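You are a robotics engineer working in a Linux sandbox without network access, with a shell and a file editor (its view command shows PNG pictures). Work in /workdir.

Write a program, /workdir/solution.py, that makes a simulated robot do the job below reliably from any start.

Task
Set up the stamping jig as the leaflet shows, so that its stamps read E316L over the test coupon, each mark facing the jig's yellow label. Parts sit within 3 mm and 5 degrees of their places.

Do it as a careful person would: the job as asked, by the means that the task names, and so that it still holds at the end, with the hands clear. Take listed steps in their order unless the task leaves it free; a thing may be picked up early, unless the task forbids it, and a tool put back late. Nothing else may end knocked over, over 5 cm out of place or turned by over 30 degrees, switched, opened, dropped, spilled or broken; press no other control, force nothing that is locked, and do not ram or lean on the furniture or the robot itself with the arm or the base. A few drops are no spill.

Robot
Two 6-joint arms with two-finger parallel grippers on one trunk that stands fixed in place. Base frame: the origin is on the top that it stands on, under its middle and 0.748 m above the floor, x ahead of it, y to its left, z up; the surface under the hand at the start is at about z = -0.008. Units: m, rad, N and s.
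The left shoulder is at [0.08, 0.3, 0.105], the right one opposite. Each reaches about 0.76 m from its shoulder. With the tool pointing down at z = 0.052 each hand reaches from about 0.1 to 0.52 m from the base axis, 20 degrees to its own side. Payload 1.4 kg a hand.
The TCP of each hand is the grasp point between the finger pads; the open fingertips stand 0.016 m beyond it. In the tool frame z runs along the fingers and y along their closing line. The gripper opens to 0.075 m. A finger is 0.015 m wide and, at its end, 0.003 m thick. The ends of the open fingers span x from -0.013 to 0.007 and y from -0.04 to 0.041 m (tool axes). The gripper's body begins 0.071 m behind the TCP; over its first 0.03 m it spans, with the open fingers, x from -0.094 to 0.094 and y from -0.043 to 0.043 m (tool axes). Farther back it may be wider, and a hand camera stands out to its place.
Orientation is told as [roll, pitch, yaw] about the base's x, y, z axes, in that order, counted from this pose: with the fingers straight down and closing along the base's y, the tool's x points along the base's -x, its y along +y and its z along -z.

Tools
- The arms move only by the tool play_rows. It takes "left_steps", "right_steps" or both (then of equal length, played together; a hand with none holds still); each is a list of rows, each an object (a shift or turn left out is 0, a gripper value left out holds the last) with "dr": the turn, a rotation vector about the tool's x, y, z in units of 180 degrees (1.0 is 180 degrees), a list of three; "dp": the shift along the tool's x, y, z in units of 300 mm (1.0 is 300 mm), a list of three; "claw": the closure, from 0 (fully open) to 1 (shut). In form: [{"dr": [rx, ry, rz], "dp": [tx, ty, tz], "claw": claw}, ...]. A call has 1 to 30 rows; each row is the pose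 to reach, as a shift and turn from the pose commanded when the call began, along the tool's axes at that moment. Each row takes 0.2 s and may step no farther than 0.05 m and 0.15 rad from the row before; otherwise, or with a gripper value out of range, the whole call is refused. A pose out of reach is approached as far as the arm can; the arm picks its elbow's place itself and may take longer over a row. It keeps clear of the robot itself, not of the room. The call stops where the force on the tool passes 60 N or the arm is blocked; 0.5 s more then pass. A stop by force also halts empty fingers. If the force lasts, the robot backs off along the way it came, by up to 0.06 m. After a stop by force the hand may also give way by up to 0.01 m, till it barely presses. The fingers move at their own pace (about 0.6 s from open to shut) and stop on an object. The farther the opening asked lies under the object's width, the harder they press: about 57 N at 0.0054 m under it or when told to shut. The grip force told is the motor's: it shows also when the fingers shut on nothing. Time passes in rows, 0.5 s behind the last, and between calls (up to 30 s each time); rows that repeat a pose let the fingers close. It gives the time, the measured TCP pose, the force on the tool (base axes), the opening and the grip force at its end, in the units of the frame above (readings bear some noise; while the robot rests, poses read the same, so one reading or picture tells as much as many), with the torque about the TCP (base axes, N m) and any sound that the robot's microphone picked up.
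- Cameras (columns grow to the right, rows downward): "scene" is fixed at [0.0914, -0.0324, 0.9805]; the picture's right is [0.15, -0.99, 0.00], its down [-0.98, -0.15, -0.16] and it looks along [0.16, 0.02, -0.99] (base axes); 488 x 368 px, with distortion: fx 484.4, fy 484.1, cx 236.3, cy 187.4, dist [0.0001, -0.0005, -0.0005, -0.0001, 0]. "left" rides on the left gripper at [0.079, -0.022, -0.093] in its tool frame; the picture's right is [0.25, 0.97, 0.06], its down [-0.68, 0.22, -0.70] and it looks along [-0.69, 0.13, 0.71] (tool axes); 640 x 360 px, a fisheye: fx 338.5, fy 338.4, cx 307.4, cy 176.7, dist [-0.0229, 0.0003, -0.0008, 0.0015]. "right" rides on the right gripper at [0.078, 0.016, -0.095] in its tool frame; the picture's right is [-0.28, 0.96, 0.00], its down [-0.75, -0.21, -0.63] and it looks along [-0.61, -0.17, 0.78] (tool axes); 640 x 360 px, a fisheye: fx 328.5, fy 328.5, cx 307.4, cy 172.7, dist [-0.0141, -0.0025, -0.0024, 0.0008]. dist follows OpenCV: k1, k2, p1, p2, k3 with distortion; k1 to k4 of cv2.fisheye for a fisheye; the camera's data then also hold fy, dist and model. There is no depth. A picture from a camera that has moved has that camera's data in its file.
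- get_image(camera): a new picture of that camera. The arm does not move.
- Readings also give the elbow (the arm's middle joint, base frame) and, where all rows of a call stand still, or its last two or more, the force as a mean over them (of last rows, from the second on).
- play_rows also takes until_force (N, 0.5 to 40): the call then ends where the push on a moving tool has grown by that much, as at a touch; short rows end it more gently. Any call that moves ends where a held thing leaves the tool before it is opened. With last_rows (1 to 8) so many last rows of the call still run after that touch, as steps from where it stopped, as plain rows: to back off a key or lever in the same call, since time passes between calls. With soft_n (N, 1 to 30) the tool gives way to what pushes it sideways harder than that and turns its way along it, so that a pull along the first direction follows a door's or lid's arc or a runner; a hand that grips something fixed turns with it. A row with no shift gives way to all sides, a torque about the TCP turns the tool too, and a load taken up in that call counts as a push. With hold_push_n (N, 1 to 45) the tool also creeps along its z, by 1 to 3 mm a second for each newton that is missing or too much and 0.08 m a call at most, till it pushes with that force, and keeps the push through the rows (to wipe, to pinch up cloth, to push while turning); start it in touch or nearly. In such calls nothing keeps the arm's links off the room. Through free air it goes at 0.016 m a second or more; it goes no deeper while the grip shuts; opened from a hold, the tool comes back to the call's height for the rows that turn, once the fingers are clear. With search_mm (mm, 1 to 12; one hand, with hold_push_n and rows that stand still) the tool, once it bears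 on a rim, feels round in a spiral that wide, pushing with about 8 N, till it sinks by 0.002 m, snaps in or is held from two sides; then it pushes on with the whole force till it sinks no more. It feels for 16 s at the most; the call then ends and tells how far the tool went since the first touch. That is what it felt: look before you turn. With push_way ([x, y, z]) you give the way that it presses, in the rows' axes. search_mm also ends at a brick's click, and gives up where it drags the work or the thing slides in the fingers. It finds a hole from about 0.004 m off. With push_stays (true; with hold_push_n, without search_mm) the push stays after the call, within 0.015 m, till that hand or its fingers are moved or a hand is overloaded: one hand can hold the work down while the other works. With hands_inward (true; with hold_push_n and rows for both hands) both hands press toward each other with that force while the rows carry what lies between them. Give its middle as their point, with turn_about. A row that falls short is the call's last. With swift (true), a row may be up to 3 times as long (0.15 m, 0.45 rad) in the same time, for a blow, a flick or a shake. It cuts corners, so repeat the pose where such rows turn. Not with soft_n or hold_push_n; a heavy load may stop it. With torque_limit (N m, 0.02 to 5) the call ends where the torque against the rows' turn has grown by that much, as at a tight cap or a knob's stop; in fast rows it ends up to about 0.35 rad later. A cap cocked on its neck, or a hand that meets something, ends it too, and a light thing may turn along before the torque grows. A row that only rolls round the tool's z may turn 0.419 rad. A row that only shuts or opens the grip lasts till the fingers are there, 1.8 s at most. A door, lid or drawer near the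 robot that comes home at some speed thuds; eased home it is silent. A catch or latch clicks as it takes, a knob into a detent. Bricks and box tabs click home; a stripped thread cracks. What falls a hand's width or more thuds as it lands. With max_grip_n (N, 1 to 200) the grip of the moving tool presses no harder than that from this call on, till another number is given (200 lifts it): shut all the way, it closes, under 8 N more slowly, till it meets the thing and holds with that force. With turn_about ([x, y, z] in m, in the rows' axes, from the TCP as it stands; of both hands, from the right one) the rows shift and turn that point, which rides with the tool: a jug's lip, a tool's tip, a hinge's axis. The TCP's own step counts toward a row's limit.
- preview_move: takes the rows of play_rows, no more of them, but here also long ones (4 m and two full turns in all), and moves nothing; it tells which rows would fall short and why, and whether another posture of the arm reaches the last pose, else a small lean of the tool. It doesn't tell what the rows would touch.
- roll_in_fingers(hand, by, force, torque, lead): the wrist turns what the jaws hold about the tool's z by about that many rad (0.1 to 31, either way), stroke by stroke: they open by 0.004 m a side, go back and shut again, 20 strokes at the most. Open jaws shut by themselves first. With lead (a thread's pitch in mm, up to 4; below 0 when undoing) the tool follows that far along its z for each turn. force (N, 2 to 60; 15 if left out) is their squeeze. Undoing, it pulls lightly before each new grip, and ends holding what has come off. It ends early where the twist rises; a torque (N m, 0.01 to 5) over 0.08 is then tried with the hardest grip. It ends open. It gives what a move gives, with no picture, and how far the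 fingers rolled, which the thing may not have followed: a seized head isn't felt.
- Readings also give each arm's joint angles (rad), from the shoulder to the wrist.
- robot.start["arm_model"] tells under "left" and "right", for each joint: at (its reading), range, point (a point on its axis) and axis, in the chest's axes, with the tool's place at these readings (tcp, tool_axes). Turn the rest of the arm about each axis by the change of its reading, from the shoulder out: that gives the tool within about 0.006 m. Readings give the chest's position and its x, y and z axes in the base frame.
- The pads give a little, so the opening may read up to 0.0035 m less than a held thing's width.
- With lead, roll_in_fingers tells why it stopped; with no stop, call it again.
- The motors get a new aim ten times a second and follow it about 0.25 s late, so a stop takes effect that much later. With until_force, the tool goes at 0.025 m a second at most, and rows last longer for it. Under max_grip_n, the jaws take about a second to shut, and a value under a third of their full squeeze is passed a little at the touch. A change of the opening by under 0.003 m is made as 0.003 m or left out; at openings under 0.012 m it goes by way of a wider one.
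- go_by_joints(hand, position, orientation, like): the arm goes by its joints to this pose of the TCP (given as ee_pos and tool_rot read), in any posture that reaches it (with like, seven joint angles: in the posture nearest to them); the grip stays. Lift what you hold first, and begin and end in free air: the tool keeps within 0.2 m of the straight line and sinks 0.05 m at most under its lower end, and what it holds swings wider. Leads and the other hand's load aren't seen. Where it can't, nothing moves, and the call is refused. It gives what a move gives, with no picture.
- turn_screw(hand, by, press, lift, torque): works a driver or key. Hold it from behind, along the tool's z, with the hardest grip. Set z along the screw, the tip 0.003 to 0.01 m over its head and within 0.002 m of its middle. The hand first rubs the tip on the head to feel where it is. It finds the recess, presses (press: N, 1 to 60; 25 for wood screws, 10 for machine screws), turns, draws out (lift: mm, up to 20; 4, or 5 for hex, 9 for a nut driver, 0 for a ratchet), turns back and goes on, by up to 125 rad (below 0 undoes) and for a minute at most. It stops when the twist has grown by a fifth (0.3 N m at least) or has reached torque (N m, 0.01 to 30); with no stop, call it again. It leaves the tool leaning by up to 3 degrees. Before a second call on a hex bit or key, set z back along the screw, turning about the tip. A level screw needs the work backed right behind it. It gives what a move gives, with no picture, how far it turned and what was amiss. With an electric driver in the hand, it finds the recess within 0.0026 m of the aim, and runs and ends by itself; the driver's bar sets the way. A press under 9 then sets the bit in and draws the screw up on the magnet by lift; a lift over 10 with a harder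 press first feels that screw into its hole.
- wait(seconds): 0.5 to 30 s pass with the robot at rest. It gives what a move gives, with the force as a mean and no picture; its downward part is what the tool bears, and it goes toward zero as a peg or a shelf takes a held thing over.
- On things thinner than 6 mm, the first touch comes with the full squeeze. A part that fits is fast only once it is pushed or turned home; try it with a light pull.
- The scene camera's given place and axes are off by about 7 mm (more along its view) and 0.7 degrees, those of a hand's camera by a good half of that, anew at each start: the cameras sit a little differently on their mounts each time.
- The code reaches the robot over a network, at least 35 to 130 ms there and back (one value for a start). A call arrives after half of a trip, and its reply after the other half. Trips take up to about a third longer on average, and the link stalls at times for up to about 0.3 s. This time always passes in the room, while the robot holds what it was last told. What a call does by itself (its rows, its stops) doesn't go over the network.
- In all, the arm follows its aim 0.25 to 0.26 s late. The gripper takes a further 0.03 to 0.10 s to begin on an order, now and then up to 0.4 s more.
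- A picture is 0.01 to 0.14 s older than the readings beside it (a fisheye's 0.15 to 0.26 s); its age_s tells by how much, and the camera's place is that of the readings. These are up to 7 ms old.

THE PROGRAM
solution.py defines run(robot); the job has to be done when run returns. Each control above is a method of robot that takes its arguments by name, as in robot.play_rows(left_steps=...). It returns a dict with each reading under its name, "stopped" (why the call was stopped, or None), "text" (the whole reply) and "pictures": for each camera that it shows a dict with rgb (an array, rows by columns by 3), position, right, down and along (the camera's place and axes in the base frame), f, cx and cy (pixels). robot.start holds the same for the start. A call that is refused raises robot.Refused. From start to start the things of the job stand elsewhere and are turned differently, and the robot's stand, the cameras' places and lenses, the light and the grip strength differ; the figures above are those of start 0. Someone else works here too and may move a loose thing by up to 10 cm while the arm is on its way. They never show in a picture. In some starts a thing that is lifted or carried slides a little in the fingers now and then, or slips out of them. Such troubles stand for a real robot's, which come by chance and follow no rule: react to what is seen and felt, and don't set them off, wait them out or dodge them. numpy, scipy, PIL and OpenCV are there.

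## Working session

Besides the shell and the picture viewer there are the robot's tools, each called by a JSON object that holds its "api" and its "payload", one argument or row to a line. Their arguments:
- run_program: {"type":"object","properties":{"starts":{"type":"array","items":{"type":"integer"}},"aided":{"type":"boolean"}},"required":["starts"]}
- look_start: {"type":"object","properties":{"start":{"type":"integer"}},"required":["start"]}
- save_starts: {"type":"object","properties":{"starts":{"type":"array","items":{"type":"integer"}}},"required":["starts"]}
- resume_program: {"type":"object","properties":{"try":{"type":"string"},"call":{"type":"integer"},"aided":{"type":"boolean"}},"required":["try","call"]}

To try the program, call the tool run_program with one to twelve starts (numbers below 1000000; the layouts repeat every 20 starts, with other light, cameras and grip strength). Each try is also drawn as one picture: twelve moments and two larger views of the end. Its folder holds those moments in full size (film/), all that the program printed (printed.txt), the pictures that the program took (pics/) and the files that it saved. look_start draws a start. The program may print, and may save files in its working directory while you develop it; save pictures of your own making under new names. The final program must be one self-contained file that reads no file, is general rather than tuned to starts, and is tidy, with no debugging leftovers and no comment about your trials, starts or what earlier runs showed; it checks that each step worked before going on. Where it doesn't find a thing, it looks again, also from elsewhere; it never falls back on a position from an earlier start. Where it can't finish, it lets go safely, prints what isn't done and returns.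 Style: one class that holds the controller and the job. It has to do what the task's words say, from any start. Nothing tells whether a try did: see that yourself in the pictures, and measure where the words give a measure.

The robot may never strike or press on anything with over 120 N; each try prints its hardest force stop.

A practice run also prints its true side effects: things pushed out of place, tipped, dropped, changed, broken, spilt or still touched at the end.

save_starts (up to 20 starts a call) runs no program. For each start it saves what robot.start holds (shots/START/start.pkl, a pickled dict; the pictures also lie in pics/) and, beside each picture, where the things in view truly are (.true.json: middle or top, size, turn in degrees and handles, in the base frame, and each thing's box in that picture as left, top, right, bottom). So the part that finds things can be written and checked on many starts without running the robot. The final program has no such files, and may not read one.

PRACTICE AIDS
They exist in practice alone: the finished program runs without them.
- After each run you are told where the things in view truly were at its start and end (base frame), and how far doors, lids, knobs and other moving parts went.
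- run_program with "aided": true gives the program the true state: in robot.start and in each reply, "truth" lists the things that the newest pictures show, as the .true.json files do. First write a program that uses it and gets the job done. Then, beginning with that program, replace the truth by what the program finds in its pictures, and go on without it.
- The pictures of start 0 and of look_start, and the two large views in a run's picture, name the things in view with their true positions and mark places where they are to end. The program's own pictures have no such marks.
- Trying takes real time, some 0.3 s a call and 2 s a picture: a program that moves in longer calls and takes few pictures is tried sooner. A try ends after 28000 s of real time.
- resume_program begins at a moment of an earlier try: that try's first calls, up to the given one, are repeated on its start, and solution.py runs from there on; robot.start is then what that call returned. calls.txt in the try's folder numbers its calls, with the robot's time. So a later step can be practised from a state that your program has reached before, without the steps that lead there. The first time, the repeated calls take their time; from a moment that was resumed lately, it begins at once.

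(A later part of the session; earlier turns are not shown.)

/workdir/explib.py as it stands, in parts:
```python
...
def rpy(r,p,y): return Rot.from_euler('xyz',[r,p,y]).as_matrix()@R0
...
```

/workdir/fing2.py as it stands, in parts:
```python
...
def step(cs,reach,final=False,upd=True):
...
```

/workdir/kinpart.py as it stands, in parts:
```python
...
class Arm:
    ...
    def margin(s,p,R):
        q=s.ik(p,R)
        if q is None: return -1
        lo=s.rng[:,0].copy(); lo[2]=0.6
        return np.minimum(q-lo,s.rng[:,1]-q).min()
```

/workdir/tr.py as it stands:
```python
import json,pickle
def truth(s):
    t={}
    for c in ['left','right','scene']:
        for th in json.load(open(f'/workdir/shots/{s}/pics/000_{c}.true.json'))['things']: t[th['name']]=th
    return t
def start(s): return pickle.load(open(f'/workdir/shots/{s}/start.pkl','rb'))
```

```bash
cd /workdir; mkdir -p src; cat > src/a_geom.py <<'E'
"""Sets up the stamping jig: coupon into the pocket, guide bar onto the pins, stamps E316L.

The parts are found by colour, then measured by fitting their edges in the hand cameras'
pictures. The same fits calibrate the arms, whose readings are off by some degrees.
Lengths are in millimetres, angles in radians, poses are 4 x 4 matrices.
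"""
import itertools
import math
from types import SimpleNamespace as Record

import cv2
import numpy as np
from scipy.spatial import ConvexHull
from scipy.spatial.transform import Rotation

DEG = math.pi / 180
QUARTER = math.pi / 2
HANDS = ("left", "right")
UP = np.array([0.0, 0.0, 1.0])


# ---------------------------------------------------------------- geometry

def frame(place=(0, 0, 0), axes=None):
    pose = np.eye(4)
    pose[:3, 3] = place
    if axes is not None:
        pose[:3, :3] = axes
    return pose


def turn(vector):
    return cv2.Rodrigues(np.asarray(vector, float))[0]


def level(place, yaw=0.0):
    return frame(place, turn([0, 0, yaw]))


def yaw_of(pose):
    return math.atan2(pose[1, 0], pose[0, 0])


def twist(step):
    """The pose for a shift and a rotation vector, given as six numbers."""
    return frame(step[:3], turn(step[3:]))


def untwist(pose):
    vector = Rotation.from_matrix(pose[..., :3, :3]).as_rotvec()
    return np.concatenate([pose[..., :3, 3], vector], -1)


def inv(pose):
    return np.linalg.inv(pose)


def apply(pose, points):
    return np.asarray(points, float) @ pose[:3, :3].T + pose[:3, 3]


def about(point, vector):
    """A turn about an axis through the point."""
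    return frame(point, turn(vector)) @ frame(-np.asarray(point, float))


def norm(vectors):
    return np.linalg.norm(vectors, axis=-1)


def project(picture, points):
    """Pixels of points that are given in the camera's frame."""
    x, y, z = points[..., 0], points[..., 1], points[..., 2]
    k = picture.get("dist", np.zeros(5))
    if picture.get("model") == "fisheye":
        radius = np.hypot(x, y) + 1e-9
        angle = np.arctan2(radius, z)
        gain = angle * np.polyval([k[3], k[2], k[1], k[0], 1], angle ** 2) / radius
        u, v = x * gain, y * gain
    else:
        x, y = x / np.maximum(z, 1), y / np.maximum(z, 1)
        square = x * x + y * y
        gain = np.polyval([k[4], k[1], k[0], 1], square)
        u = x * gain + 2 * k[2] * x * y + k[3] * (square + 2 * x * x)
        v = y * gain + 2 * k[3] * x * y + k[2] * (square + 2 * y * y)
    return np.stack([picture["f"] * u + picture["cx"],
                     picture.get("fy", picture["f"]) * v + picture["cy"]], -1)


def told_camera(picture):
    axes = np.array([picture["right"], picture["down"], picture["along"]]).T
    return frame(np.array(picture["position"]) * 1000, Rotation.from_matrix(axes).as_matrix())


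E
cat > src/b_shapes.py <<'E'
# ---------------------------------------------------------------- shapes
# A shape has short edge pieces to fit, convex solids that hide what is behind them, and
# upright round pins. The parts are given at nominal size; their common scale is measured.

JIG_TOP, PAD_TOP, PIN_TOP, PIN_X = 28.0, 38.0, 65.0, 67.0
COUPON_SIZE = (110.0, 30.0, 10.0)
BAR_SIZE = (158.0, 30.0, 20.0)
STAMP_SIZE = (12.0, 12.0, 80.0)
SHANK = 34.0
BLOCK_TOP, SLOT_FLOOR = 30.0, 4.0
SLOTS = [(45.0 * (i - 1.5), y) for y in (-35.0, 35.0) for i in range(4)]
HOLES = [(20.0 * (i - 2), 0.0) for i in range(5)]


def loop(points):
    return [(points[i - 1], points[i]) for i in range(len(points))]


def rectangle(x0, x1, y0, y1, z):
    return loop([(x0, y0, z), (x1, y0, z), (x1, y1, z), (x0, y1, z)])


def square(x, y, z, half):
    return rectangle(x - half, x + half, y - half, y + half, z)


def circle(x, y, z, radius, sides=8):
    radius /= math.cos(math.pi / sides)
    angles = (np.arange(sides) + 0.5) * 2 * math.pi / sides
    return loop([(x + radius * math.cos(a), y + radius * math.sin(a), z) for a in angles])


def box_edges(low, high):
    (x0, y0, z0), (x1, y1, z1) = low, high
    posts = [((x, y, z0), (x, y, z1)) for x in (x0, x1) for y in (y0, y1)]
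    return rectangle(x0, x1, y0, y1, z0) + rectangle(x0, x1, y0, y1, z1) + posts


def corners(low, high):
    return np.array(list(itertools.product(*zip(low, high))), float)


def solid(points):
    """The six faces of a convex solid, each as outward normal and offset."""
    faces = ConvexHull(points).equations
    return faces[np.unique(faces.round(4), axis=0, return_index=True)[1]]


def pieces(edges, length=7.0):
    cut = [np.zeros((0, 2, 3))]
    for a, b in np.array(edges, float).reshape(-1, 2, 3):
        points = np.linspace(a, b, max(1, round(norm(b - a) / length)) + 1)
        cut.append(np.stack([points[:-1], points[1:]], 1))
    return np.concatenate(cut)


def shape(edges, boxes, pins=(), length=7.0):
    return Record(edges=pieces(edges, length), pins=pieces(pins),
                  solids=np.array([solid(corners(*box)) for box in boxes]).reshape(-1, 6, 4))


def placed(form, pose=np.eye(4), scale=1.0):
    return Record(edges=apply(pose, form.edges * scale), pins=apply(pose, form.pins * scale),
                  solids=form.solids * [1, 1, 1, scale] @ inv(pose))


def joined(forms):
    return Record(**{key: np.concatenate([getattr(form, key) for form in forms])
                     for key in ("edges", "pins", "solids")})


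def jig_shape():
    """Origin under the middle, x along the pins, the yellow label toward -y."""
    boxes = [((-79.0, -39.7, 4.0), (79.0, 39.7, JIG_TOP))]
    for end in (-1, 1):
        boxes.append(((end * 56.0, -23.7, JIG_TOP), (end * 80.1, 23.7, 37.8)))
        boxes += [((end * 43.9, side * 16.1, JIG_TOP), (end * 56.0, side * 23.7, 37.6))
                  for side in (-1, 1)]
    edges = [edge for box in boxes for edge in box_edges(*box)]
    edges += rectangle(-35.3, 35.3, -37.8, -24.2, JIG_TOP)
    edges += loop([(x, -39.7, z) for x, z in ((-60.5, 4.4), (60.5, 4.4), (60.5, 23), (-60.5, 23))])
    for x in (-PIN_X, PIN_X):
        edges += circle(x, 0, 64.8, 2.6, 6)
        boxes.append(((x - 2.6, -2.6, PAD_TOP), (x + 2.6, 2.6, 64.0)))
    return shape(edges, boxes, [((x, 0, 39), (x, 0, 62)) for x in (-PIN_X, PIN_X)])


def bar_shape():
    low, high = (-78.7, -14.85, 0.3), (78.7, 14.85, 20.0)
    edges = box_edges(low, high) + circle(-PIN_X, 0, 19.4, 3.7) + circle(PIN_X, 0, 19.4, 3.7)
    edges += [edge for x, y in HOLES for edge in square(x, y, 19.45, 6.2)]
    return shape(edges, [(low, (*high[:2], 19.3))])


def block_shape():
    box = (-95.0, -65.0, 1.3), (95.0, 65.0, BLOCK_TOP)
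    slots = [edge for x, y in SLOTS for edge in square(x, y, BLOCK_TOP, 7.5)]
    return shape(box_edges(*box) + slots, [box])


def coupon_shape():
    box = (-54.9, -14.9, 0.2), (54.9, 14.9, 9.9)
    return shape(box_edges(*box), [box], length=5.0)


def stamp_shape():
    """Origin under the foot; the side with the mark faces -y."""
    box = (-5.87, -5.87, 0.0), (5.87, 5.87, 79.7)
    return shape(box_edges(*box) + square(0, 0, SHANK, 5.87), [box], length=4.0)


JIG, BAR, BLOCK = jig_shape(), bar_shape(), block_shape()
COUPON, STAMP = coupon_shape(), stamp_shape()


def finger_outline(opening, eye):
    """The fingers' edges that stand out against the background, in the tool's frame."""
    points = np.array([(6.53, -0.06, 13.78), (6.53, 2.7, 13.78), (6.62, 7.45, -13.15),
                       (6.61, 19.52, -42), (7.21, 2.56, -42), (-6.89, -0.06, 12.53),
                       (-53.04, 2.56, -40)]) + [0, opening / 2, 0]
    edges = []
    for side in (-1, 1):
        tip, outer, knee, shoulder, root, back, heel = points * [1, side, 1]
        edges += [(tip, outer), (outer, knee), (knee, shoulder)]
        sees_pad = side * eye[1] < opening / 2 + 3.5
        edges += [(tip, back), (back, heel)] if sees_pad else [(tip, root)]
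    return shape(edges, [], length=2.5)


def gripper_solids(opening, margin):
    """The fingers and the gripper's body in the tool's frame, grown by the margin."""
    def section(z, outer, side):
        inner = 0.047 * (13.8 - z)
        return [(x, side * (opening / 2 + y), z)
                for x in (6.6, -6.0 - 0.875 * (13.8 - z)) for y in (inner, outer)]

    solids = [solid(corners((-94, -66, -80), (9, 66, -58)))]
    for side in (-1, 1):
        solids.append(solid(section(13.8, 2.7, side) + section(-13.2, 7.5, side)))
        solids.append(solid(section(-13.2, 7.5, side) + section(-62.0, 28.0, side)))
    return np.array(solids) - [0, 0, 0, margin]


def hidden(points, eye, solids):
    """For each point, whether a solid lies between it and the eye."""
    outside = np.einsum("pk,sfk->psf", points, solids[..., :3]) + solids[..., 3] + 0.15
    rate = solids[..., :3] @ eye + solids[..., 3] + 0.15 - outside
    crossing = -outside / np.where(abs(rate) < 1e-9, 1e-9, rate)
    enter = np.where(rate < 0, crossing, 0).max(2, initial=0)
    leave = np.where(rate >= 0, crossing, 1).min(2, initial=1)
    return (enter < leave).any(1)


E
cat > src/c_fit.py <<'E'
# ---------------------------------------------------------------- fitting shapes to pictures

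def make_view(picture, camera):
    """A picture with its camera's pose, its brightness and two colour differences."""
    rgb = cv2.GaussianBlur(picture["rgb"].astype(np.float32), (0, 0), 0.7)
    mix = np.array([[1 / 3, 1 / 3, 1 / 3], [1, -1, 0], [0.5, 0.5, -1]], np.float32)
    return Record(picture=picture, camera=camera, rgb=rgb, tones=rgb @ mix.T, slopes=None,
                  hand=None, screens=np.zeros((0, 6, 4)))


def sample(image, pixels, how=cv2.INTER_LINEAR):
    rows = pixels.reshape(-1, pixels.shape[-2], 2).astype(np.float32)
    values = cv2.remap(image, rows, None, how, borderMode=cv2.BORDER_REPLICATE)
    return values.reshape(pixels.shape[:-1] + image.shape[2:])


def in_picture(view, pixels, rim=3):
    height, width = view.rgb.shape[:2]
    return ((pixels > rim) & (pixels < [width - 1 - rim, height - 1 - rim])).all(-1)


def visible_edges(view, form, seen, screens):
    """Middles, pixels and pixel spans of the edge pieces that the camera can see.

    seen is the shape's pose in the camera's frame, screens are other solids in that frame.
    """
    eye = inv(seen)[:3, 3]
    across = np.cross(UP, eye - form.pins)
    across *= 3.75 / norm(across)[..., None]
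    edges = np.concatenate([form.edges, form.pins + across, form.pins - across])
    middles = edges.mean(1)
    ends = project(view.picture, apply(seen, edges))
    pixels, spans = project(view.picture, apply(seen, middles)), ends[:, 1] - ends[:, 0]
    keep = in_picture(view, pixels) & (norm(spans) > 1.5)
    keep &= ~hidden(middles, eye, np.concatenate([form.solids, screens @ seen]))
    return middles[keep], pixels[keep], spans[keep]


def edges_nearby(view, pixels, spans, reach):
    """Across each piece: the normal, and offsets and strengths of the four clearest edges."""
    normals = spans[:, ::-1] * [-1, 1] / norm(spans)[:, None]
    steps = np.arange(-reach - 1, reach + 1.01, 0.5)
    grid = (pixels[:, None, None] + normals[:, None, None] * steps[:, None]
            + spans[:, None, None] * np.linspace(-0.3, 0.3, 5)[:, None, None])
    tones = sample(view.tones, grid, cv2.INTER_CUBIC).mean(1)
    slope = norm(tones[:, 2:] - tones[:, :-2]) * 140 / (tones[:, 1:-1, 0] + 40)
    before, here, after = slope[:, :-2], slope[:, 1:-1], slope[:, 2:]
    strengths = np.where((here > before) & (here >= after) & (here > 2), here / (here + 6), 0)
    offsets = steps[2:-2] + 0.25 * (before - after) / np.minimum(before - 2 * here + after, -1e-6)
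    best = np.argsort(-strengths, 1)[:, :4]
    return normals, np.take_along_axis(offsets, best, 1), np.take_along_axis(strengths, best, 1)


def spread(place, angle, pivot=(0, 0, 0), axes=None):
    """How firmly a pose is known: the information matrix for these deviations (mm, degrees)."""
    axes = np.eye(3) if axes is None else axes
    change = np.zeros((6, 6))
    change[:3, :3] = change[3:, 3:] = axes.T
    change[:3, 3:] = axes.T @ np.cross(np.eye(3), np.asarray(pivot, float)).T
    change /= np.r_[np.ones(3) * place, np.ones(3) * angle * DEG][:, None]
    return change.T @ change


def fit_edges(view, form, seen, expected, prior, screens, reaches=(10, 6, 4, 3)):
    """Refines a pose in the camera's frame so that the shape's edges lie on the picture's."""
    nudges = np.array([0.01] * 3 + [1e-4] * 3)
    for reach in reaches:
        middles, start, spans = visible_edges(view, form, seen, screens)
        if len(middles) < 10:
            return None
        normals, offsets, strengths = edges_nearby(view, start, spans, reach)
        moved = np.stack([middles] + [apply(twist(step), middles) for step in np.diag(nudges)])
        for width in np.geomspace(0.6 * reach, max(0.7, reach / 6), 4):
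            across = ((project(view.picture, apply(seen, moved)) - start) * normals).sum(-1)
            slopes = (across[1:] - across[0]).T / nudges
            misses = offsets - across[0][:, None]
            weights = strengths / (1 + (misses / width) ** 2) ** 2
            chosen = np.arange(len(middles)), weights.argmax(1)
            weights, misses = weights[chosen], misses[chosen]
            firmness = slopes.T @ (slopes * weights[:, None]) / width ** 2
            pull = slopes.T @ (weights * misses) / width ** 2
            pull -= prior @ untwist(inv(expected) @ seen)
            seen = seen @ twist(np.linalg.solve(firmness + prior, pull))
    away = untwist(inv(expected) @ seen)
    return Record(seen=seen, pose=view.camera @ seen, firmness=firmness, count=len(weights),
                  score=(weights.sum() - 0.25 * away @ prior @ away) / (len(weights) + 8))


def slope_maps(view):
    """For eight directions, how clearly an edge of that direction passes near each pixel."""
    if view.slopes is None:
        right, down = cv2.Sobel(view.tones, -1, 1, 0) / 8, cv2.Sobel(view.tones, -1, 0, 1) / 8
        gain = 140 / (view.tones[..., 0] + 40)
        sizes = [norm(down * math.cos(a) - right * math.sin(a)) * gain
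                 for a in np.arange(8) * math.pi / 8]
        view.slopes = []
        for i in range(8):
            power = np.maximum(0, sizes[i] - 1.5 * sizes[i - 4]) ** 2
            clear = cv2.dilate(power / (power + 36), np.ones((3, 3)))
            view.slopes.append(cv2.GaussianBlur(clear, (0, 0), 1.5))
    return view.slopes


def likely_shifts(view, form, seen, screens, reach):
    """Scored poses that shift the shape's picture, by up to reach pixels, onto edges."""
    _, pixels, spans = visible_edges(view, form, seen, screens)
    ways = np.round(np.arctan2(spans[:, 1], spans[:, 0]) / math.pi * 8).astype(int) % 8
    votes = np.zeros((2 * reach + 1, 2 * reach + 1), np.float32)
    for way, clear in enumerate(slope_maps(view)):
        clear = np.pad(clear, reach, constant_values=0.2)
        for x, y in pixels[ways == way].round().astype(int):
            votes += clear[y:y + 2 * reach + 1, x:x + 2 * reach + 1]
    rows, columns = np.nonzero(votes == cv2.dilate(votes, np.ones((7, 7))))
    middle = apply(seen, form.edges.mean((0, 1)))
    turned = project(view.picture, middle + 1e-4 * np.cross(np.eye(3), middle))
    to_turn = np.linalg.pinv((turned - project(view.picture, middle)).T / 1e-4)
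    return [(votes[rows[i], columns[i]] / (len(pixels) + 8),
             frame(axes=turn(to_turn @ [columns[i] - reach, rows[i] - reach])) @ seen)
            for i in np.argsort(-votes[rows, columns])[:3]]


def match(view, form, pose, prior, screens, reach=12, variants=(np.zeros(6),), tries=3):
    """The best fit of a shape near a pose in the room, or None if too little is in view."""
    expected = inv(view.camera) @ pose
    starts = [start for step in variants
              for start in likely_shifts(view, form, expected @ twist(step), screens, reach)]
    starts = [expected] + [seen for _, seen in sorted(starts, key=lambda s: -s[0])[:tries]]
    fits = [fit_edges(view, form, seen, expected, prior, screens) for seen in starts]
    return max(filter(None, fits), key=lambda fit: fit.score, default=None)


E
cat > src/d_find.py <<'E'
# ---------------------------------------------------------------- finding things by colour

CELL = 2.5
BENCH = np.stack(np.meshgrid(np.arange(20, 620, CELL), np.arange(-540, 560, CELL),
                             indexing="ij"), -1)


def from_above(view, height):
    """The picture laid on a level plane: logarithms of its colours, and where it is known."""
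    points = apply(inv(view.camera), np.dstack([BENCH, np.full(BENCH.shape[:2], height)]))
    pixels = project(view.picture, points)
    known = in_picture(view, pixels)
    if view.hand:
        known &= norm(points) < 3.3 * (view.camera[2, 3] - height)
        known[known] = ~hidden(points[known], np.zeros(3), view.screens)
    rgb = cv2.GaussianBlur(view.rgb, (0, 0), 1.0) if view.hand else view.rgb
    return np.log(sample(rgb, pixels) + 10), known.astype(np.float32)


def best_places(known, score, symmetry, height, count=4):
    """The level poses at which score(probe) peaks, best first.

    probe(map, points) gives the map's mean and deviation at these points of the thing,
    for every place of the thing at once, and NaN where too few of them are in view.
    """
    rows, columns = np.nonzero(known)
    if len(rows) == 0:
        return []
    window = np.s_[rows.min():rows.max() + 1, columns.min():columns.max() + 1]
    (height_n, width_n), rim = known[window].shape, 48
    best, yaws = np.zeros((2, height_n, width_n), np.float32)
    padded = {}

    def probe(values, points):
        if id(values) not in padded:
            powers = np.stack([known[window] * values[window] ** n for n in range(3)])
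            padded[id(values)] = np.pad(powers, ((0, 0), (rim, rim), (rim, rim)))
        cells = (np.array(points) @ turn([0, 0, yaw])[:2, :2].T / CELL).round().astype(int) + rim
        n, total, squares = sum(padded[id(values)][:, i:i + height_n, j:j + width_n]
                                for i, j in cells)
        n = np.where(n >= 0.65 * len(points), n, np.nan)
        return total / n, np.sqrt(np.maximum(squares / n - (total / n) ** 2, 0))

    for yaw in np.arange(0, 360 / symmetry, 6) * DEG:
        scores = np.nan_to_num(score(probe))
        yaws[scores > best] = yaw
        best = np.maximum(best, scores)
    rows, columns = np.nonzero((best == cv2.dilate(best, np.ones((15, 15)))) & (best > 0))
    order = np.argsort(-best[rows, columns])[:count]
    return [Record(score=best[i, j], pose=level([*BENCH[window][i, j], height], yaws[i, j]))
            for i, j in zip(rows[order], columns[order])]


def grid(xs, ys):
    return list(itertools.product(xs, ys))


def spot_jig(view, foot, scale):
    """A grey slab on the wooden top, with a yellow label along one side."""
    logs, known = from_above(view, foot + JIG_TOP * scale)
    warm = np.clip(logs[..., 0] - logs[..., 2], -0.3, 0.7)
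    yellow = np.clip(logs[..., :2].min(-1) - logs[..., 2], -0.3, 0.6)
    label = np.array(grid((-26, -13, 0, 13, 26), (-31,))) * scale
    slab = np.array(grid((-64, -48, 48, 64), (-29,)) + grid((-30, -10, 10, 30), (-18,))
                    + grid((-64, -32, 0, 32, 64), (29,))) * scale
    around = np.array(grid((-60, -20, 20, 60), (-62, 62)) + grid((-102, 102), (-20, 20))) * scale

    def score(probe):
        on_label, on_slab = probe(yellow, label), probe(yellow, slab)
        inside, outside = probe(warm, slab), probe(warm, around)
        marked = on_label[0] - on_slab[0] - on_label[1] - 2 * on_slab[1]
        apart = outside[0] - inside[0] - 2 * inside[1]
        return np.maximum(marked, 0) * np.sqrt(np.maximum(apart, 0))

    return best_places(known, score, 1, foot)


def spot_coupon(view, foot, scale):
    """A plain grey strip with warmer colours all round."""
    logs, known = from_above(view, foot + COUPON_SIZE[2] * scale)
    warm = np.clip(logs[..., 0] - logs[..., 2], -0.2, 0.7)
    strip = np.array(grid((-46, -23, 0, 23, 46), (-8, 8))) * scale
    sides = [np.array(grid((-44, -22, 0, 22, 44), (y,))) * scale for y in (-27, 27)]
    ends = np.array(grid((-70, 70), (-8, 0, 8))) * scale

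    def score(probe):
        inside = probe(warm, strip)
        around = [probe(warm, points) for points in sides + [ends]]
        lowest = np.min([mean - 0.5 * deviation for mean, deviation in around], 0)
        return lowest - inside[0] - 2 * inside[1]

    return best_places(known, score, 2, foot)


def spot_bar(view, foot, scale):
    """A row of five dark holes in an orange strip."""
    logs, known = from_above(view, foot + BAR_SIZE[2] * scale)
    bright, warm = logs[..., 0], np.clip(logs[..., 0] - logs[..., 2], 0, 0.8)
    holes = np.array(HOLES) * scale
    webs = np.array(grid((-53, -30, -10, 10, 30, 53), (0,))) * scale
    rims = np.array(grid((-40, -20, 0, 20, 40), (-10.5, 10.5))) * scale

    def score(probe):
        dark, web, rim = (probe(bright, points) for points in (holes, webs, rims))
        deep = np.minimum(web[0] - 0.4 * web[1], rim[0] - 0.4 * rim[1]) - dark[0] - 0.6 * dark[1]
        return np.maximum(deep, 0) * probe(warm, rims)[0] ** 2

    return best_places(known, score, 2, foot)


def spot_block(view, foot, scale):
    """Two rows of four posts whose colours differ from the wood around them."""
    logs, known = from_above(view, foot + 66 * scale)
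    hues = logs[..., :2] - logs[..., 1:]
    hues[known == 0] = np.median(hues[known > 0], 0) if known.any() else 0
    coded = np.clip(hues * 80 + 128, 0, 255).astype(np.uint8)
    wood = (np.dstack([cv2.medianBlur(coded[..., i].copy(), 25) for i in range(2)]) - 128.0) / 80
    odd = (np.tanh(norm(hues - wood) / 0.4) ** 2).astype(np.float32)
    posts = cv2.blur(cv2.dilate(odd * (wood.sum(-1) > 0.12), np.ones((4, 4))), (4, 4), anchor=(1, 1))
    slots = np.array(SLOTS) * scale
    between = np.array(grid((-45, 0, 45), (-35, 0, 35)) + grid((-67, -22, 22, 67), (0,))) * scale

    def score(probe):
        on_posts = probe(posts, slots)
        return on_posts[0] - 0.5 * on_posts[1] - 0.8 * probe(odd, between)[0]

    return best_places(known, score, 2, foot)


E
cat > tfind.py <<'E'
import pickle,time,sys
exec(''.join(open(f'src/{f}.py').read() for f in('a_geom','b_shapes','c_fit','d_find')))
from tr import *; from explib import rpy
def tp(t): c=np.array(t['centre'])*1000; return level([c[0],c[1],t['foot_top_z'][0]*1000],t['yaw']*DEG)
SP={'stamping jig base':(spot_jig,0,360),'test coupon':(spot_coupon,20,180),'guide bar':(spot_bar,20,180),'stamp block':(spot_block,0,180)}
def check(v,t,n,tol):
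    f,h,sym=SP[n]; c=f(v,-4+h,1.0); T=tp(t[n])
    for i,r in enumerate(c):
        d=norm((r.pose-T)[:2,3]); a=((yaw_of(r.pose)-yaw_of(T))/DEG+sym/2)%sym-sym/2
        if d<tol and abs(a)<20: return f"{i}:{r.score:.2f}/{max([x.score for x in c if x is not r],default=0):.2f}"
    return f'--/{c[0].score if c else 0:.2f}'
t0=time.time()
if 's' in sys.argv[1]:
  for s in range(40):
    p=start(s)['pictures']['scene']; v=make_view(p,told_camera(p)); t=truth(s%20)
    print(s,*[check(v,t,n,55) for n in SP],end=' | ' if s%2==0 else '\n')
if 'h' in sys.argv[1]:
  for s in(0,2,5,9):
    t=truth(s); out={n:[] for n in SP}
    for e in pickle.load(open(f'runs/005_start{s}/log.pkl','rb')):
        h=e['cam']
        if h=='scene' or e['tag']=='claw': continue
        v=make_view(e['pic'],told_camera(e['pic'])); v.hand=h
        tool=frame(np.array(e['read'][h+'_ee_pos'])*1000,rpy(*e['read'][h+'_tool_rot']))
        v.screens=gripper_solids(75,5)@inv(tool)@v.camera
        for n in ([e['tag']] if e['tag'] in SP else ['test coupon','guide bar']): out[n].append(check(v,t,n,45))
    for n in SP: print(s,n[-6:],*out[n])
print(time.time()-t0)
E
python3 tfind.py sh
```

```text
0 0:0.33/0.14 0:0.42/0.12 0:0.38/0.33 0:0.59/0.39 | 1 0:0.37/0.08 0:0.34/0.10 0:0.49/0.13 0:0.56/0.38
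2 0:0.36/0.10 1:0.11/0.12 0:0.42/0.27 0:0.66/0.41 | 3 0:0.30/0.13 3:0.05/0.09 0:0.28/0.26 0:0.75/0.43
4 0:0.35/0.05 0:0.55/0.08 0:0.43/0.36 0:0.61/0.51 | 5 0:0.25/0.10 0:0.37/0.10 0:0.45/0.04 0:0.55/0.39
6 0:0.25/0.06 --/0.07 --/0.01 0:0.57/0.33 | 7 0:0.47/0.13 0:0.52/0.11 0:0.43/0.35 0:0.73/0.47
8 0:0.19/0.07 0:0.50/0.10 0:0.34/0.25 0:0.63/0.38 | 9 0:0.36/0.06 0:0.53/0.12 0:0.39/0.37 0:0.73/0.48
10 0:0.29/0.14 --/0.08 --/0.02 0:0.58/0.34 | 11 0:0.19/0.06 0:0.38/0.08 0:0.41/0.26 0:0.61/0.34
12 0:0.21/0.06 --/0.10 --/0.03 0:0.53/0.28 | 13 0:0.25/0.04 0:0.43/0.16 0:0.35/0.03 0:0.56/0.34
14 0:0.27/0.05 0:0.48/0.10 0:0.14/0.10 0:0.74/0.54 | 15 0:0.29/0.05 0:0.45/0.10 0:0.37/0.33 0:0.63/0.36
16 --/0.03 1:0.05/0.05 0:0.32/0.07 0:0.47/0.35 | 17 0:0.10/0.06 0:0.26/0.14 0:0.43/0.22 0:0.51/0.50
18 0:0.29/0.07 0:0.34/0.08 0:0.48/0.36 0:0.65/0.36 | 19 0:0.25/0.10 0:0.31/0.08 0:0.31/0.03 0:0.53/0.33
20 0:0.43/0.15 0:0.64/0.11 0:0.40/0.24 0:0.77/0.49 | 21 0:0.28/0.15 0:0.53/0.13 0:0.53/0.09 0:0.63/0.54
22 0:0.32/0.10 2:0.07/0.12 0:0.55/0.39 0:0.68/0.42 | 23 0:0.19/0.14 0:0.25/0.08 0:0.40/0.20 0:0.59/0.41
24 0:0.40/0.06 0:0.51/0.08 0:0.47/0.09 0:0.64/0.48 | 25 0:0.25/0.10 0:0.37/0.08 --/0.37 0:0.55/0.40
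26 0:0.29/0.07 0:0.25/0.08 0:0.35/0.06 0:0.71/0.43 | 27 0:0.20/0.04 --/0.14 0:0.13/0.13 0:0.61/0.41
28 0:0.31/0.06 0:0.42/0.18 0:0.27/0.22 0:0.69/0.43 | 29 0:0.33/0.13 0:0.58/0.13 0:0.27/0.21 0:0.67/0.43
30 0:0.29/0.05 0:0.51/0.11 0:0.46/0.02 0:0.64/0.40 | 31 0:0.23/0.11 --/0.11 0:0.13/0.10 0:0.51/0.27
32 0:0.43/0.13 0:0.53/0.13 0:0.46/0.24 0:0.73/0.50 | 33 0:0.27/0.07 0:0.45/0.11 0:0.43/0.24 0:0.66/0.38
34 0:0.31/0.06 0:0.56/0.11 0:0.56/0.37 0:0.76/0.60 | 35 0:0.20/0.05 0:0.48/0.12 0:0.39/0.30 0:0.51/0.38
36 0:0.43/0.16 0:0.38/0.14 0:0.26/0.22 0:0.71/0.44 | 37 0:0.24/0.06 0:0.43/0.08 0:0.50/0.22 0:0.59/0.48
38 0:0.27/0.11 0:0.43/0.14 0:0.46/0.29 0:0.73/0.49 | 39 0:0.23/0.05 0:0.33/0.06 0:0.36/0.33 0:0.60/0.36
0 g base 0:0.42/0.10 0:0.20/0.04 --/0.16 0:0.43/0.00 --/0.00 0:0.36/0.00 0:0.16/0.04 0:0.41/0.11 0:0.39/0.12 0:0.44/0.09 0:0.43/0.08 0:0.44/0.25 0:0.43/0.07 0:0.43/0.26 0:0.42/0.26
0 coupon --/0.06 --/0.10 --/0.01 --/0.14 --/0.13 --/0.04 --/0.05
0 de bar 1:0.28/0.40 0:0.44/0.37 0:0.55/0.55 0:0.48/0.48 0:0.58/0.56 0:0.48/0.47 0:0.35/0.07
0  block 0:0.92/0.60 0:0.78/0.64 0:0.79/0.63 0:0.76/0.58 0:0.36/0.33 0:0.74/0.57 0:0.77/0.60 0:0.65/0.57
2 g base 0:0.29/0.11 0:0.26/0.22 0:0.26/0.16 0:0.34/0.10 0:0.28/0.06 --/0.19 0:0.34/0.13 0:0.31/0.01 0:0.25/0.12 --/0.14 0:0.39/0.23 --/0.14 0:0.40/0.01 0:0.37/0.10 --/0.26
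2 coupon 0:0.33/0.14 0:0.42/0.00 0:0.45/0.08 --/0.12 --/0.09 0:0.45/0.01 0:0.43/0.08
2 de bar 0:0.37/0.27 0:0.32/0.11 0:0.46/0.26 0:0.31/0.29 0:0.47/0.39 0:0.26/0.10 0:0.49/0.38
2  block 0:0.70/0.46 0:0.65/0.49 0:0.73/0.53 0:0.52/0.37 0:0.71/0.48 0:0.71/0.53 0:0.48/0.39 0:0.63/0.39
5 g base 0:0.40/0.12 0:0.43/0.17 0:0.43/0.20 0:0.46/0.15 0:0.45/0.29 0:0.45/0.08 0:0.44/0.22 0:0.41/0.05 0:0.40/0.19 0:0.40/0.24 0:0.41/0.28 0:0.39/0.20 --/0.12 0:0.40/0.01 0:0.41/0.07
5 coupon --/0.13 0:0.11/0.01 0:0.37/0.05 3:0.02/0.07 0:0.37/0.00 0:0.36/0.05 0:0.38/0.03
5 de bar 0:0.60/0.03 0:0.16/0.15 0:0.31/0.07 0:0.53/0.04 0:0.27/0.08 0:0.49/0.49 0:0.50/0.49
5  block 0:0.62/0.61 0:0.69/0.63 1:0.75/0.81 0:0.70/0.57 0:0.68/0.52 0:0.66/0.51 0:0.77/0.72 0:0.68/0.59
9 g base 0:0.37/0.04 0:0.35/0.16 0:0.37/0.03 0:0.39/0.18 0:0.39/0.21 0:0.39/0.18 0:0.37/0.15 0:0.35/0.08 0:0.35/0.03 3:0.02/0.26 0:0.44/0.02 --/0.08 0:0.42/0.17 --/0.22 0:0.23/0.16
9 coupon 0:0.47/0.10 0:0.47/0.11 0:0.10/0.08 0:0.30/0.09 0:0.13/0.06 0:0.45/0.09 0:0.40/0.07
9 de bar 0:0.64/0.62 0:0.60/0.20 --/0.31 0:0.43/0.41 0:0.57/0.39 0:0.76/0.47 0:0.64/0.55
9  block 0:0.91/0.60 0:0.48/0.38 0:0.66/0.55 0:0.85/0.59 0:0.78/0.54 0:0.57/0.37 0:0.77/0.43 0:0.85/0.62
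39.7580406665802
```

```bash
cd /workdir && ls -la . src
```

```text
.:
total 120
drwxr-xr-x  8 agent agent 4096 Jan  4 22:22 .
drwxr-xr-x 22 root  root  4096 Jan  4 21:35 ..
-rw-r--r--  1 agent agent 1552 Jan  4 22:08 bundle.py
-rw-r--r--  1 agent agent 1898 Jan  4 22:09 errfit.py
-rw-r--r--  1 agent agent 1983 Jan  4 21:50 explib.py
-rw-r--r--  1 agent agent 1068 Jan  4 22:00 feas.py
-rw-r--r--  1 agent agent 1927 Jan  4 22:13 fing.py
-rw-r--r--  1 agent agent 3531 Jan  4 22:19 fing2.py
-rw-r--r--  1 agent agent 1463 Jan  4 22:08 fitall.py
-rw-r--r--  1 agent agent 2617 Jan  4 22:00 kin.py
-rw-r--r--  1 agent agent 1757 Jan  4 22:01 kinpart.py
-rw-r--r--  1 agent agent 2457 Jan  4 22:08 models0.py
-rw-r--r--  1 agent agent  589 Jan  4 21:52 mon.py
-rw-r--r--  1 agent agent  768 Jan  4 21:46 mont.py
drwxr-xr-x  2 agent agent 4096 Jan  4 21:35 pics
drwxr-xr-x 10 agent agent 4096 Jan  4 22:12 runs
drwxr-xr-x 42 agent agent 4096 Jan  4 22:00 shots
-rw-r--r--  1 agent agent  525 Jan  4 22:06 showfit.py
-rw-r--r--  1 agent agent 5049 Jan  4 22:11 solution.py
drwxr-xr-x  2 agent agent 4096 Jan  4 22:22 src
drwxr-xr-x  3 agent agent 4096 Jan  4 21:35 start0
-rw-r--r--  1 agent agent  866 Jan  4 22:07 t1.py
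-rw-r--r--  1 agent agent  684 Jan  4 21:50 tab.py
-rw-r--r--  1 agent agent 1564 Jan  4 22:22 tfind.py
drwxr-xr-x  2 agent agent 4096 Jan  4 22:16 tmp
-rw-r--r--  1 agent agent  279 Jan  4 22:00 tr.py
-rw-r--r--  1 agent agent 6268 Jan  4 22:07 vis.py

src:
total 36
drwxr-xr-x 2 agent agent 4096 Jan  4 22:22 .
drwxr-xr-x 8 agent agent 4096 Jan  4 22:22 ..
-rw-r--r-- 1 agent agent 2783 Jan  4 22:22 a_geom.py
-rw-r--r-- 1 agent agent 6126 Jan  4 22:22 b_shapes.py
-rw-r--r-- 1 agent agent 7072 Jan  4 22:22 c_fit.py
-rw-r--r-- 1 agent agent 6001 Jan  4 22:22 d_find.py
```

```bash
cd /workdir && cat src/a_geom.py src/b_shapes.py
```

```text
"""Sets up the stamping jig: coupon into the pocket, guide bar onto the pins, stamps E316L.

The parts are found by colour, then measured by fitting their edges in the hand cameras'
pictures. The same fits calibrate the arms, whose readings are off by some degrees.
Lengths are in millimetres, angles in radians, poses are 4 x 4 matrices.
"""
import itertools
import math
from types import SimpleNamespace as Record

import cv2
import numpy as np
from scipy.spatial import ConvexHull
from scipy.spatial.transform import Rotation

DEG = math.pi / 180
QUARTER = math.pi / 2
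HANDS = ("left", "right")
UP = np.array([0.0, 0.0, 1.0])


# ---------------------------------------------------------------- geometry

def frame(place=(0, 0, 0), axes=None):
    pose = np.eye(4)
    pose[:3, 3] = place
    if axes is not None:
        pose[:3, :3] = axes
    return pose


def turn(vector):
    return cv2.Rodrigues(np.asarray(vector, float))[0]


def level(place, yaw=0.0):
    return frame(place, turn([0, 0, yaw]))


def yaw_of(pose):
    return math.atan2(pose[1, 0], pose[0, 0])


def twist(step):
    """The pose for a shift and a rotation vector, given as six numbers."""
    return frame(step[:3], turn(step[3:]))


def untwist(pose):
    vector = Rotation.from_matrix(pose[..., :3, :3]).as_rotvec()
    return np.concatenate([pose[..., :3, 3], vector], -1)


def inv(pose):
    return np.linalg.inv(pose)


def apply(pose, points):
    return np.asarray(points, float) @ pose[:3, :3].T + pose[:3, 3]


def about(point, vector):
    """A turn about an axis through the point."""
    return frame(point, turn(vector)) @ frame(-np.asarray(point, float))


def norm(vectors):
    return np.linalg.norm(vectors, axis=-1)


def project(picture, points):
    """Pixels of points that are given in the camera's frame."""
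    x, y, z = points[..., 0], points[..., 1], points[..., 2]
    k = picture.get("dist", np.zeros(5))
    if picture.get("model") == "fisheye":
        radius = np.hypot(x, y) + 1e-9
        angle = np.arctan2(radius, z)
        gain = angle * np.polyval([k[3], k[2], k[1], k[0], 1], angle ** 2) / radius
        u, v = x * gain, y * gain
    else:
        x, y = x / np.maximum(z, 1), y / np.maximum(z, 1)
        square = x * x + y * y
        gain = np.polyval([k[4], k[1], k[0], 1], square)
        u = x * gain + 2 * k[2] * x * y + k[3] * (square + 2 * x * x)
        v = y * gain + 2 * k[3] * x * y + k[2] * (square + 2 * y * y)
    return np.stack([picture["f"] * u + picture["cx"],
                     picture.get("fy", picture["f"]) * v + picture["cy"]], -1)


def told_camera(picture):
    axes = np.array([picture["right"], picture["down"], picture["along"]]).T
    return frame(np.array(picture["position"]) * 1000, Rotation.from_matrix(axes).as_matrix())


# ---------------------------------------------------------------- shapes
# A shape has short edge pieces to fit, convex solids that hide what is behind them, and
# upright round pins. The parts are given at nominal size; their common scale is measured.

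JIG_TOP, PAD_TOP, PIN_TOP, PIN_X = 28.0, 38.0, 65.0, 67.0
COUPON_SIZE = (110.0, 30.0, 10.0)
BAR_SIZE = (158.0, 30.0, 20.0)
STAMP_SIZE = (12.0, 12.0, 80.0)
SHANK = 34.0
BLOCK_TOP, SLOT_FLOOR = 30.0, 4.0
SLOTS = [(45.0 * (i - 1.5), y) for y in (-35.0, 35.0) for i in range(4)]
HOLES = [(20.0 * (i - 2), 0.0) for i in range(5)]


def loop(points):
    return [(points[i - 1], points[i]) for i in range(len(points))]


def rectangle(x0, x1, y0, y1, z):
    return loop([(x0, y0, z), (x1, y0, z), (x1, y1, z), (x0, y1, z)])


def square(x, y, z, half):
    return rectangle(x - half, x + half, y - half, y + half, z)


def circle(x, y, z, radius, sides=8):
    radius /= math.cos(math.pi / sides)
    angles = (np.arange(sides) + 0.5) * 2 * math.pi / sides
    return loop([(x + radius * math.cos(a), y + radius * math.sin(a), z) for a in angles])


def box_edges(low, high):
    (x0, y0, z0), (x1, y1, z1) = low, high
    posts = [((x, y, z0), (x, y, z1)) for x in (x0, x1) for y in (y0, y1)]
    return rectangle(x0, x1, y0, y1, z0) + rectangle(x0, x1, y0, y1, z1) + posts


def corners(low, high):
    return np.array(list(itertools.product(*zip(low, high))), float)


def solid(points):
    """The six faces of a convex solid, each as outward normal and offset."""
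    faces = ConvexHull(points).equations
    return faces[np.unique(faces.round(4), axis=0, return_index=True)[1]]


def pieces(edges, length=7.0):
    cut = [np.zeros((0, 2, 3))]
    for a, b in np.array(edges, float).reshape(-1, 2, 3):
        points = np.linspace(a, b, max(1, round(norm(b - a) / length)) + 1)
        cut.append(np.stack([points[:-1], points[1:]], 1))
    return np.concatenate(cut)


def shape(edges, boxes, pins=(), length=7.0):
    return Record(edges=pieces(edges, length), pins=pieces(pins),
                  solids=np.array([solid(corners(*box)) for box in boxes]).reshape(-1, 6, 4))


def placed(form, pose=np.eye(4), scale=1.0):
    return Record(edges=apply(pose, form.edges * scale), pins=apply(pose, form.pins * scale),
                  solids=form.solids * [1, 1, 1, scale] @ inv(pose))


def joined(forms):
    return Record(**{key: np.concatenate([getattr(form, key) for form in forms])
                     for key in ("edges", "pins", "solids")})


def jig_shape():
    """Origin under the middle, x along the pins, the yellow label toward -y."""
    boxes = [((-79.0, -39.7, 4.0), (79.0, 39.7, JIG_TOP))]
    for end in (-1, 1):
        boxes.append(((end * 56.0, -23.7, JIG_TOP), (end * 80.1, 23.7, 37.8)))
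        boxes += [((end * 43.9, side * 16.1, JIG_TOP), (end * 56.0, side * 23.7, 37.6))
                  for side in (-1, 1)]
    edges = [edge for box in boxes for edge in box_edges(*box)]
    edges += rectangle(-35.3, 35.3, -37.8, -24.2, JIG_TOP)
    edges += loop([(x, -39.7, z) for x, z in ((-60.5, 4.4), (60.5, 4.4), (60.5, 23), (-60.5, 23))])
    for x in (-PIN_X, PIN_X):
        edges += circle(x, 0, 64.8, 2.6, 6)
        boxes.append(((x - 2.6, -2.6, PAD_TOP), (x + 2.6, 2.6, 64.0)))
    return shape(edges, boxes, [((x, 0, 39), (x, 0, 62)) for x in (-PIN_X, PIN_X)])


def bar_shape():
    low, high = (-78.7, -14.85, 0.3), (78.7, 14.85, 20.0)
    edges = box_edges(low, high) + circle(-PIN_X, 0, 19.4, 3.7) + circle(PIN_X, 0, 19.4, 3.7)
    edges += [edge for x, y in HOLES for edge in square(x, y, 19.45, 6.2)]
    return shape(edges, [(low, (*high[:2], 19.3))])


def block_shape():
    box = (-95.0, -65.0, 1.3), (95.0, 65.0, BLOCK_TOP)
    slots = [edge for x, y in SLOTS for edge in square(x, y, BLOCK_TOP, 7.5)]
    return shape(box_edges(*box) + slots, [box])


def coupon_shape():
    box = (-54.9, -14.9, 0.2), (54.9, 14.9, 9.9)
    return shape(box_edges(*box), [box], length=5.0)


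def stamp_shape():
    """Origin under the foot; the side with the mark faces -y."""
    box = (-5.87, -5.87, 0.0), (5.87, 5.87, 79.7)
    return shape(box_edges(*box) + square(0, 0, SHANK, 5.87), [box], length=4.0)


JIG, BAR, BLOCK = jig_shape(), bar_shape(), block_shape()
COUPON, STAMP = coupon_shape(), stamp_shape()


def finger_outline(opening, eye):
    """The fingers' edges that stand out against the background, in the tool's frame."""
    points = np.array([(6.53, -0.06, 13.78), (6.53, 2.7, 13.78), (6.62, 7.45, -13.15),
                       (6.61, 19.52, -42), (7.21, 2.56, -42), (-6.89, -0.06, 12.53),
                       (-53.04, 2.56, -40)]) + [0, opening / 2, 0]
    edges = []
    for side in (-1, 1):
        tip, outer, knee, shoulder, root, back, heel = points * [1, side, 1]
        edges += [(tip, outer), (outer, knee), (knee, shoulder)]
        sees_pad = side * eye[1] < opening / 2 + 3.5
        edges += [(tip, back), (back, heel)] if sees_pad else [(tip, root)]
    return shape(edges, [], length=2.5)


def gripper_solids(opening, margin):
    """The fingers and the gripper's body in the tool's frame, grown by the margin."""
    def section(z, outer, side):
        inner = 0.047 * (13.8 - z)
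        return [(x, side * (opening / 2 + y), z)
                for x in (6.6, -6.0 - 0.875 * (13.8 - z)) for y in (inner, outer)]

    solids = [solid(corners((-94, -66, -80), (9, 66, -58)))]
    for side in (-1, 1):
        solids.append(solid(section(13.8, 2.7, side) + section(-13.2, 7.5, side)))
        solids.append(solid(section(-13.2, 7.5, side) + section(-62.0, 28.0, side)))
    return np.array(solids) - [0, 0, 0, margin]


def hidden(points, eye, solids):
    """For each point, whether a solid lies between it and the eye."""
    outside = np.einsum("pk,sfk->psf", points, solids[..., :3]) + solids[..., 3] + 0.15
    rate = solids[..., :3] @ eye + solids[..., 3] + 0.15 - outside
    crossing = -outside / np.where(abs(rate) < 1e-9, 1e-9, rate)
    enter = np.where(rate < 0, crossing, 0).max(2, initial=0)
    leave = np.where(rate >= 0, crossing, 1).min(2, initial=1)
    return (enter < leave).any(1)
```

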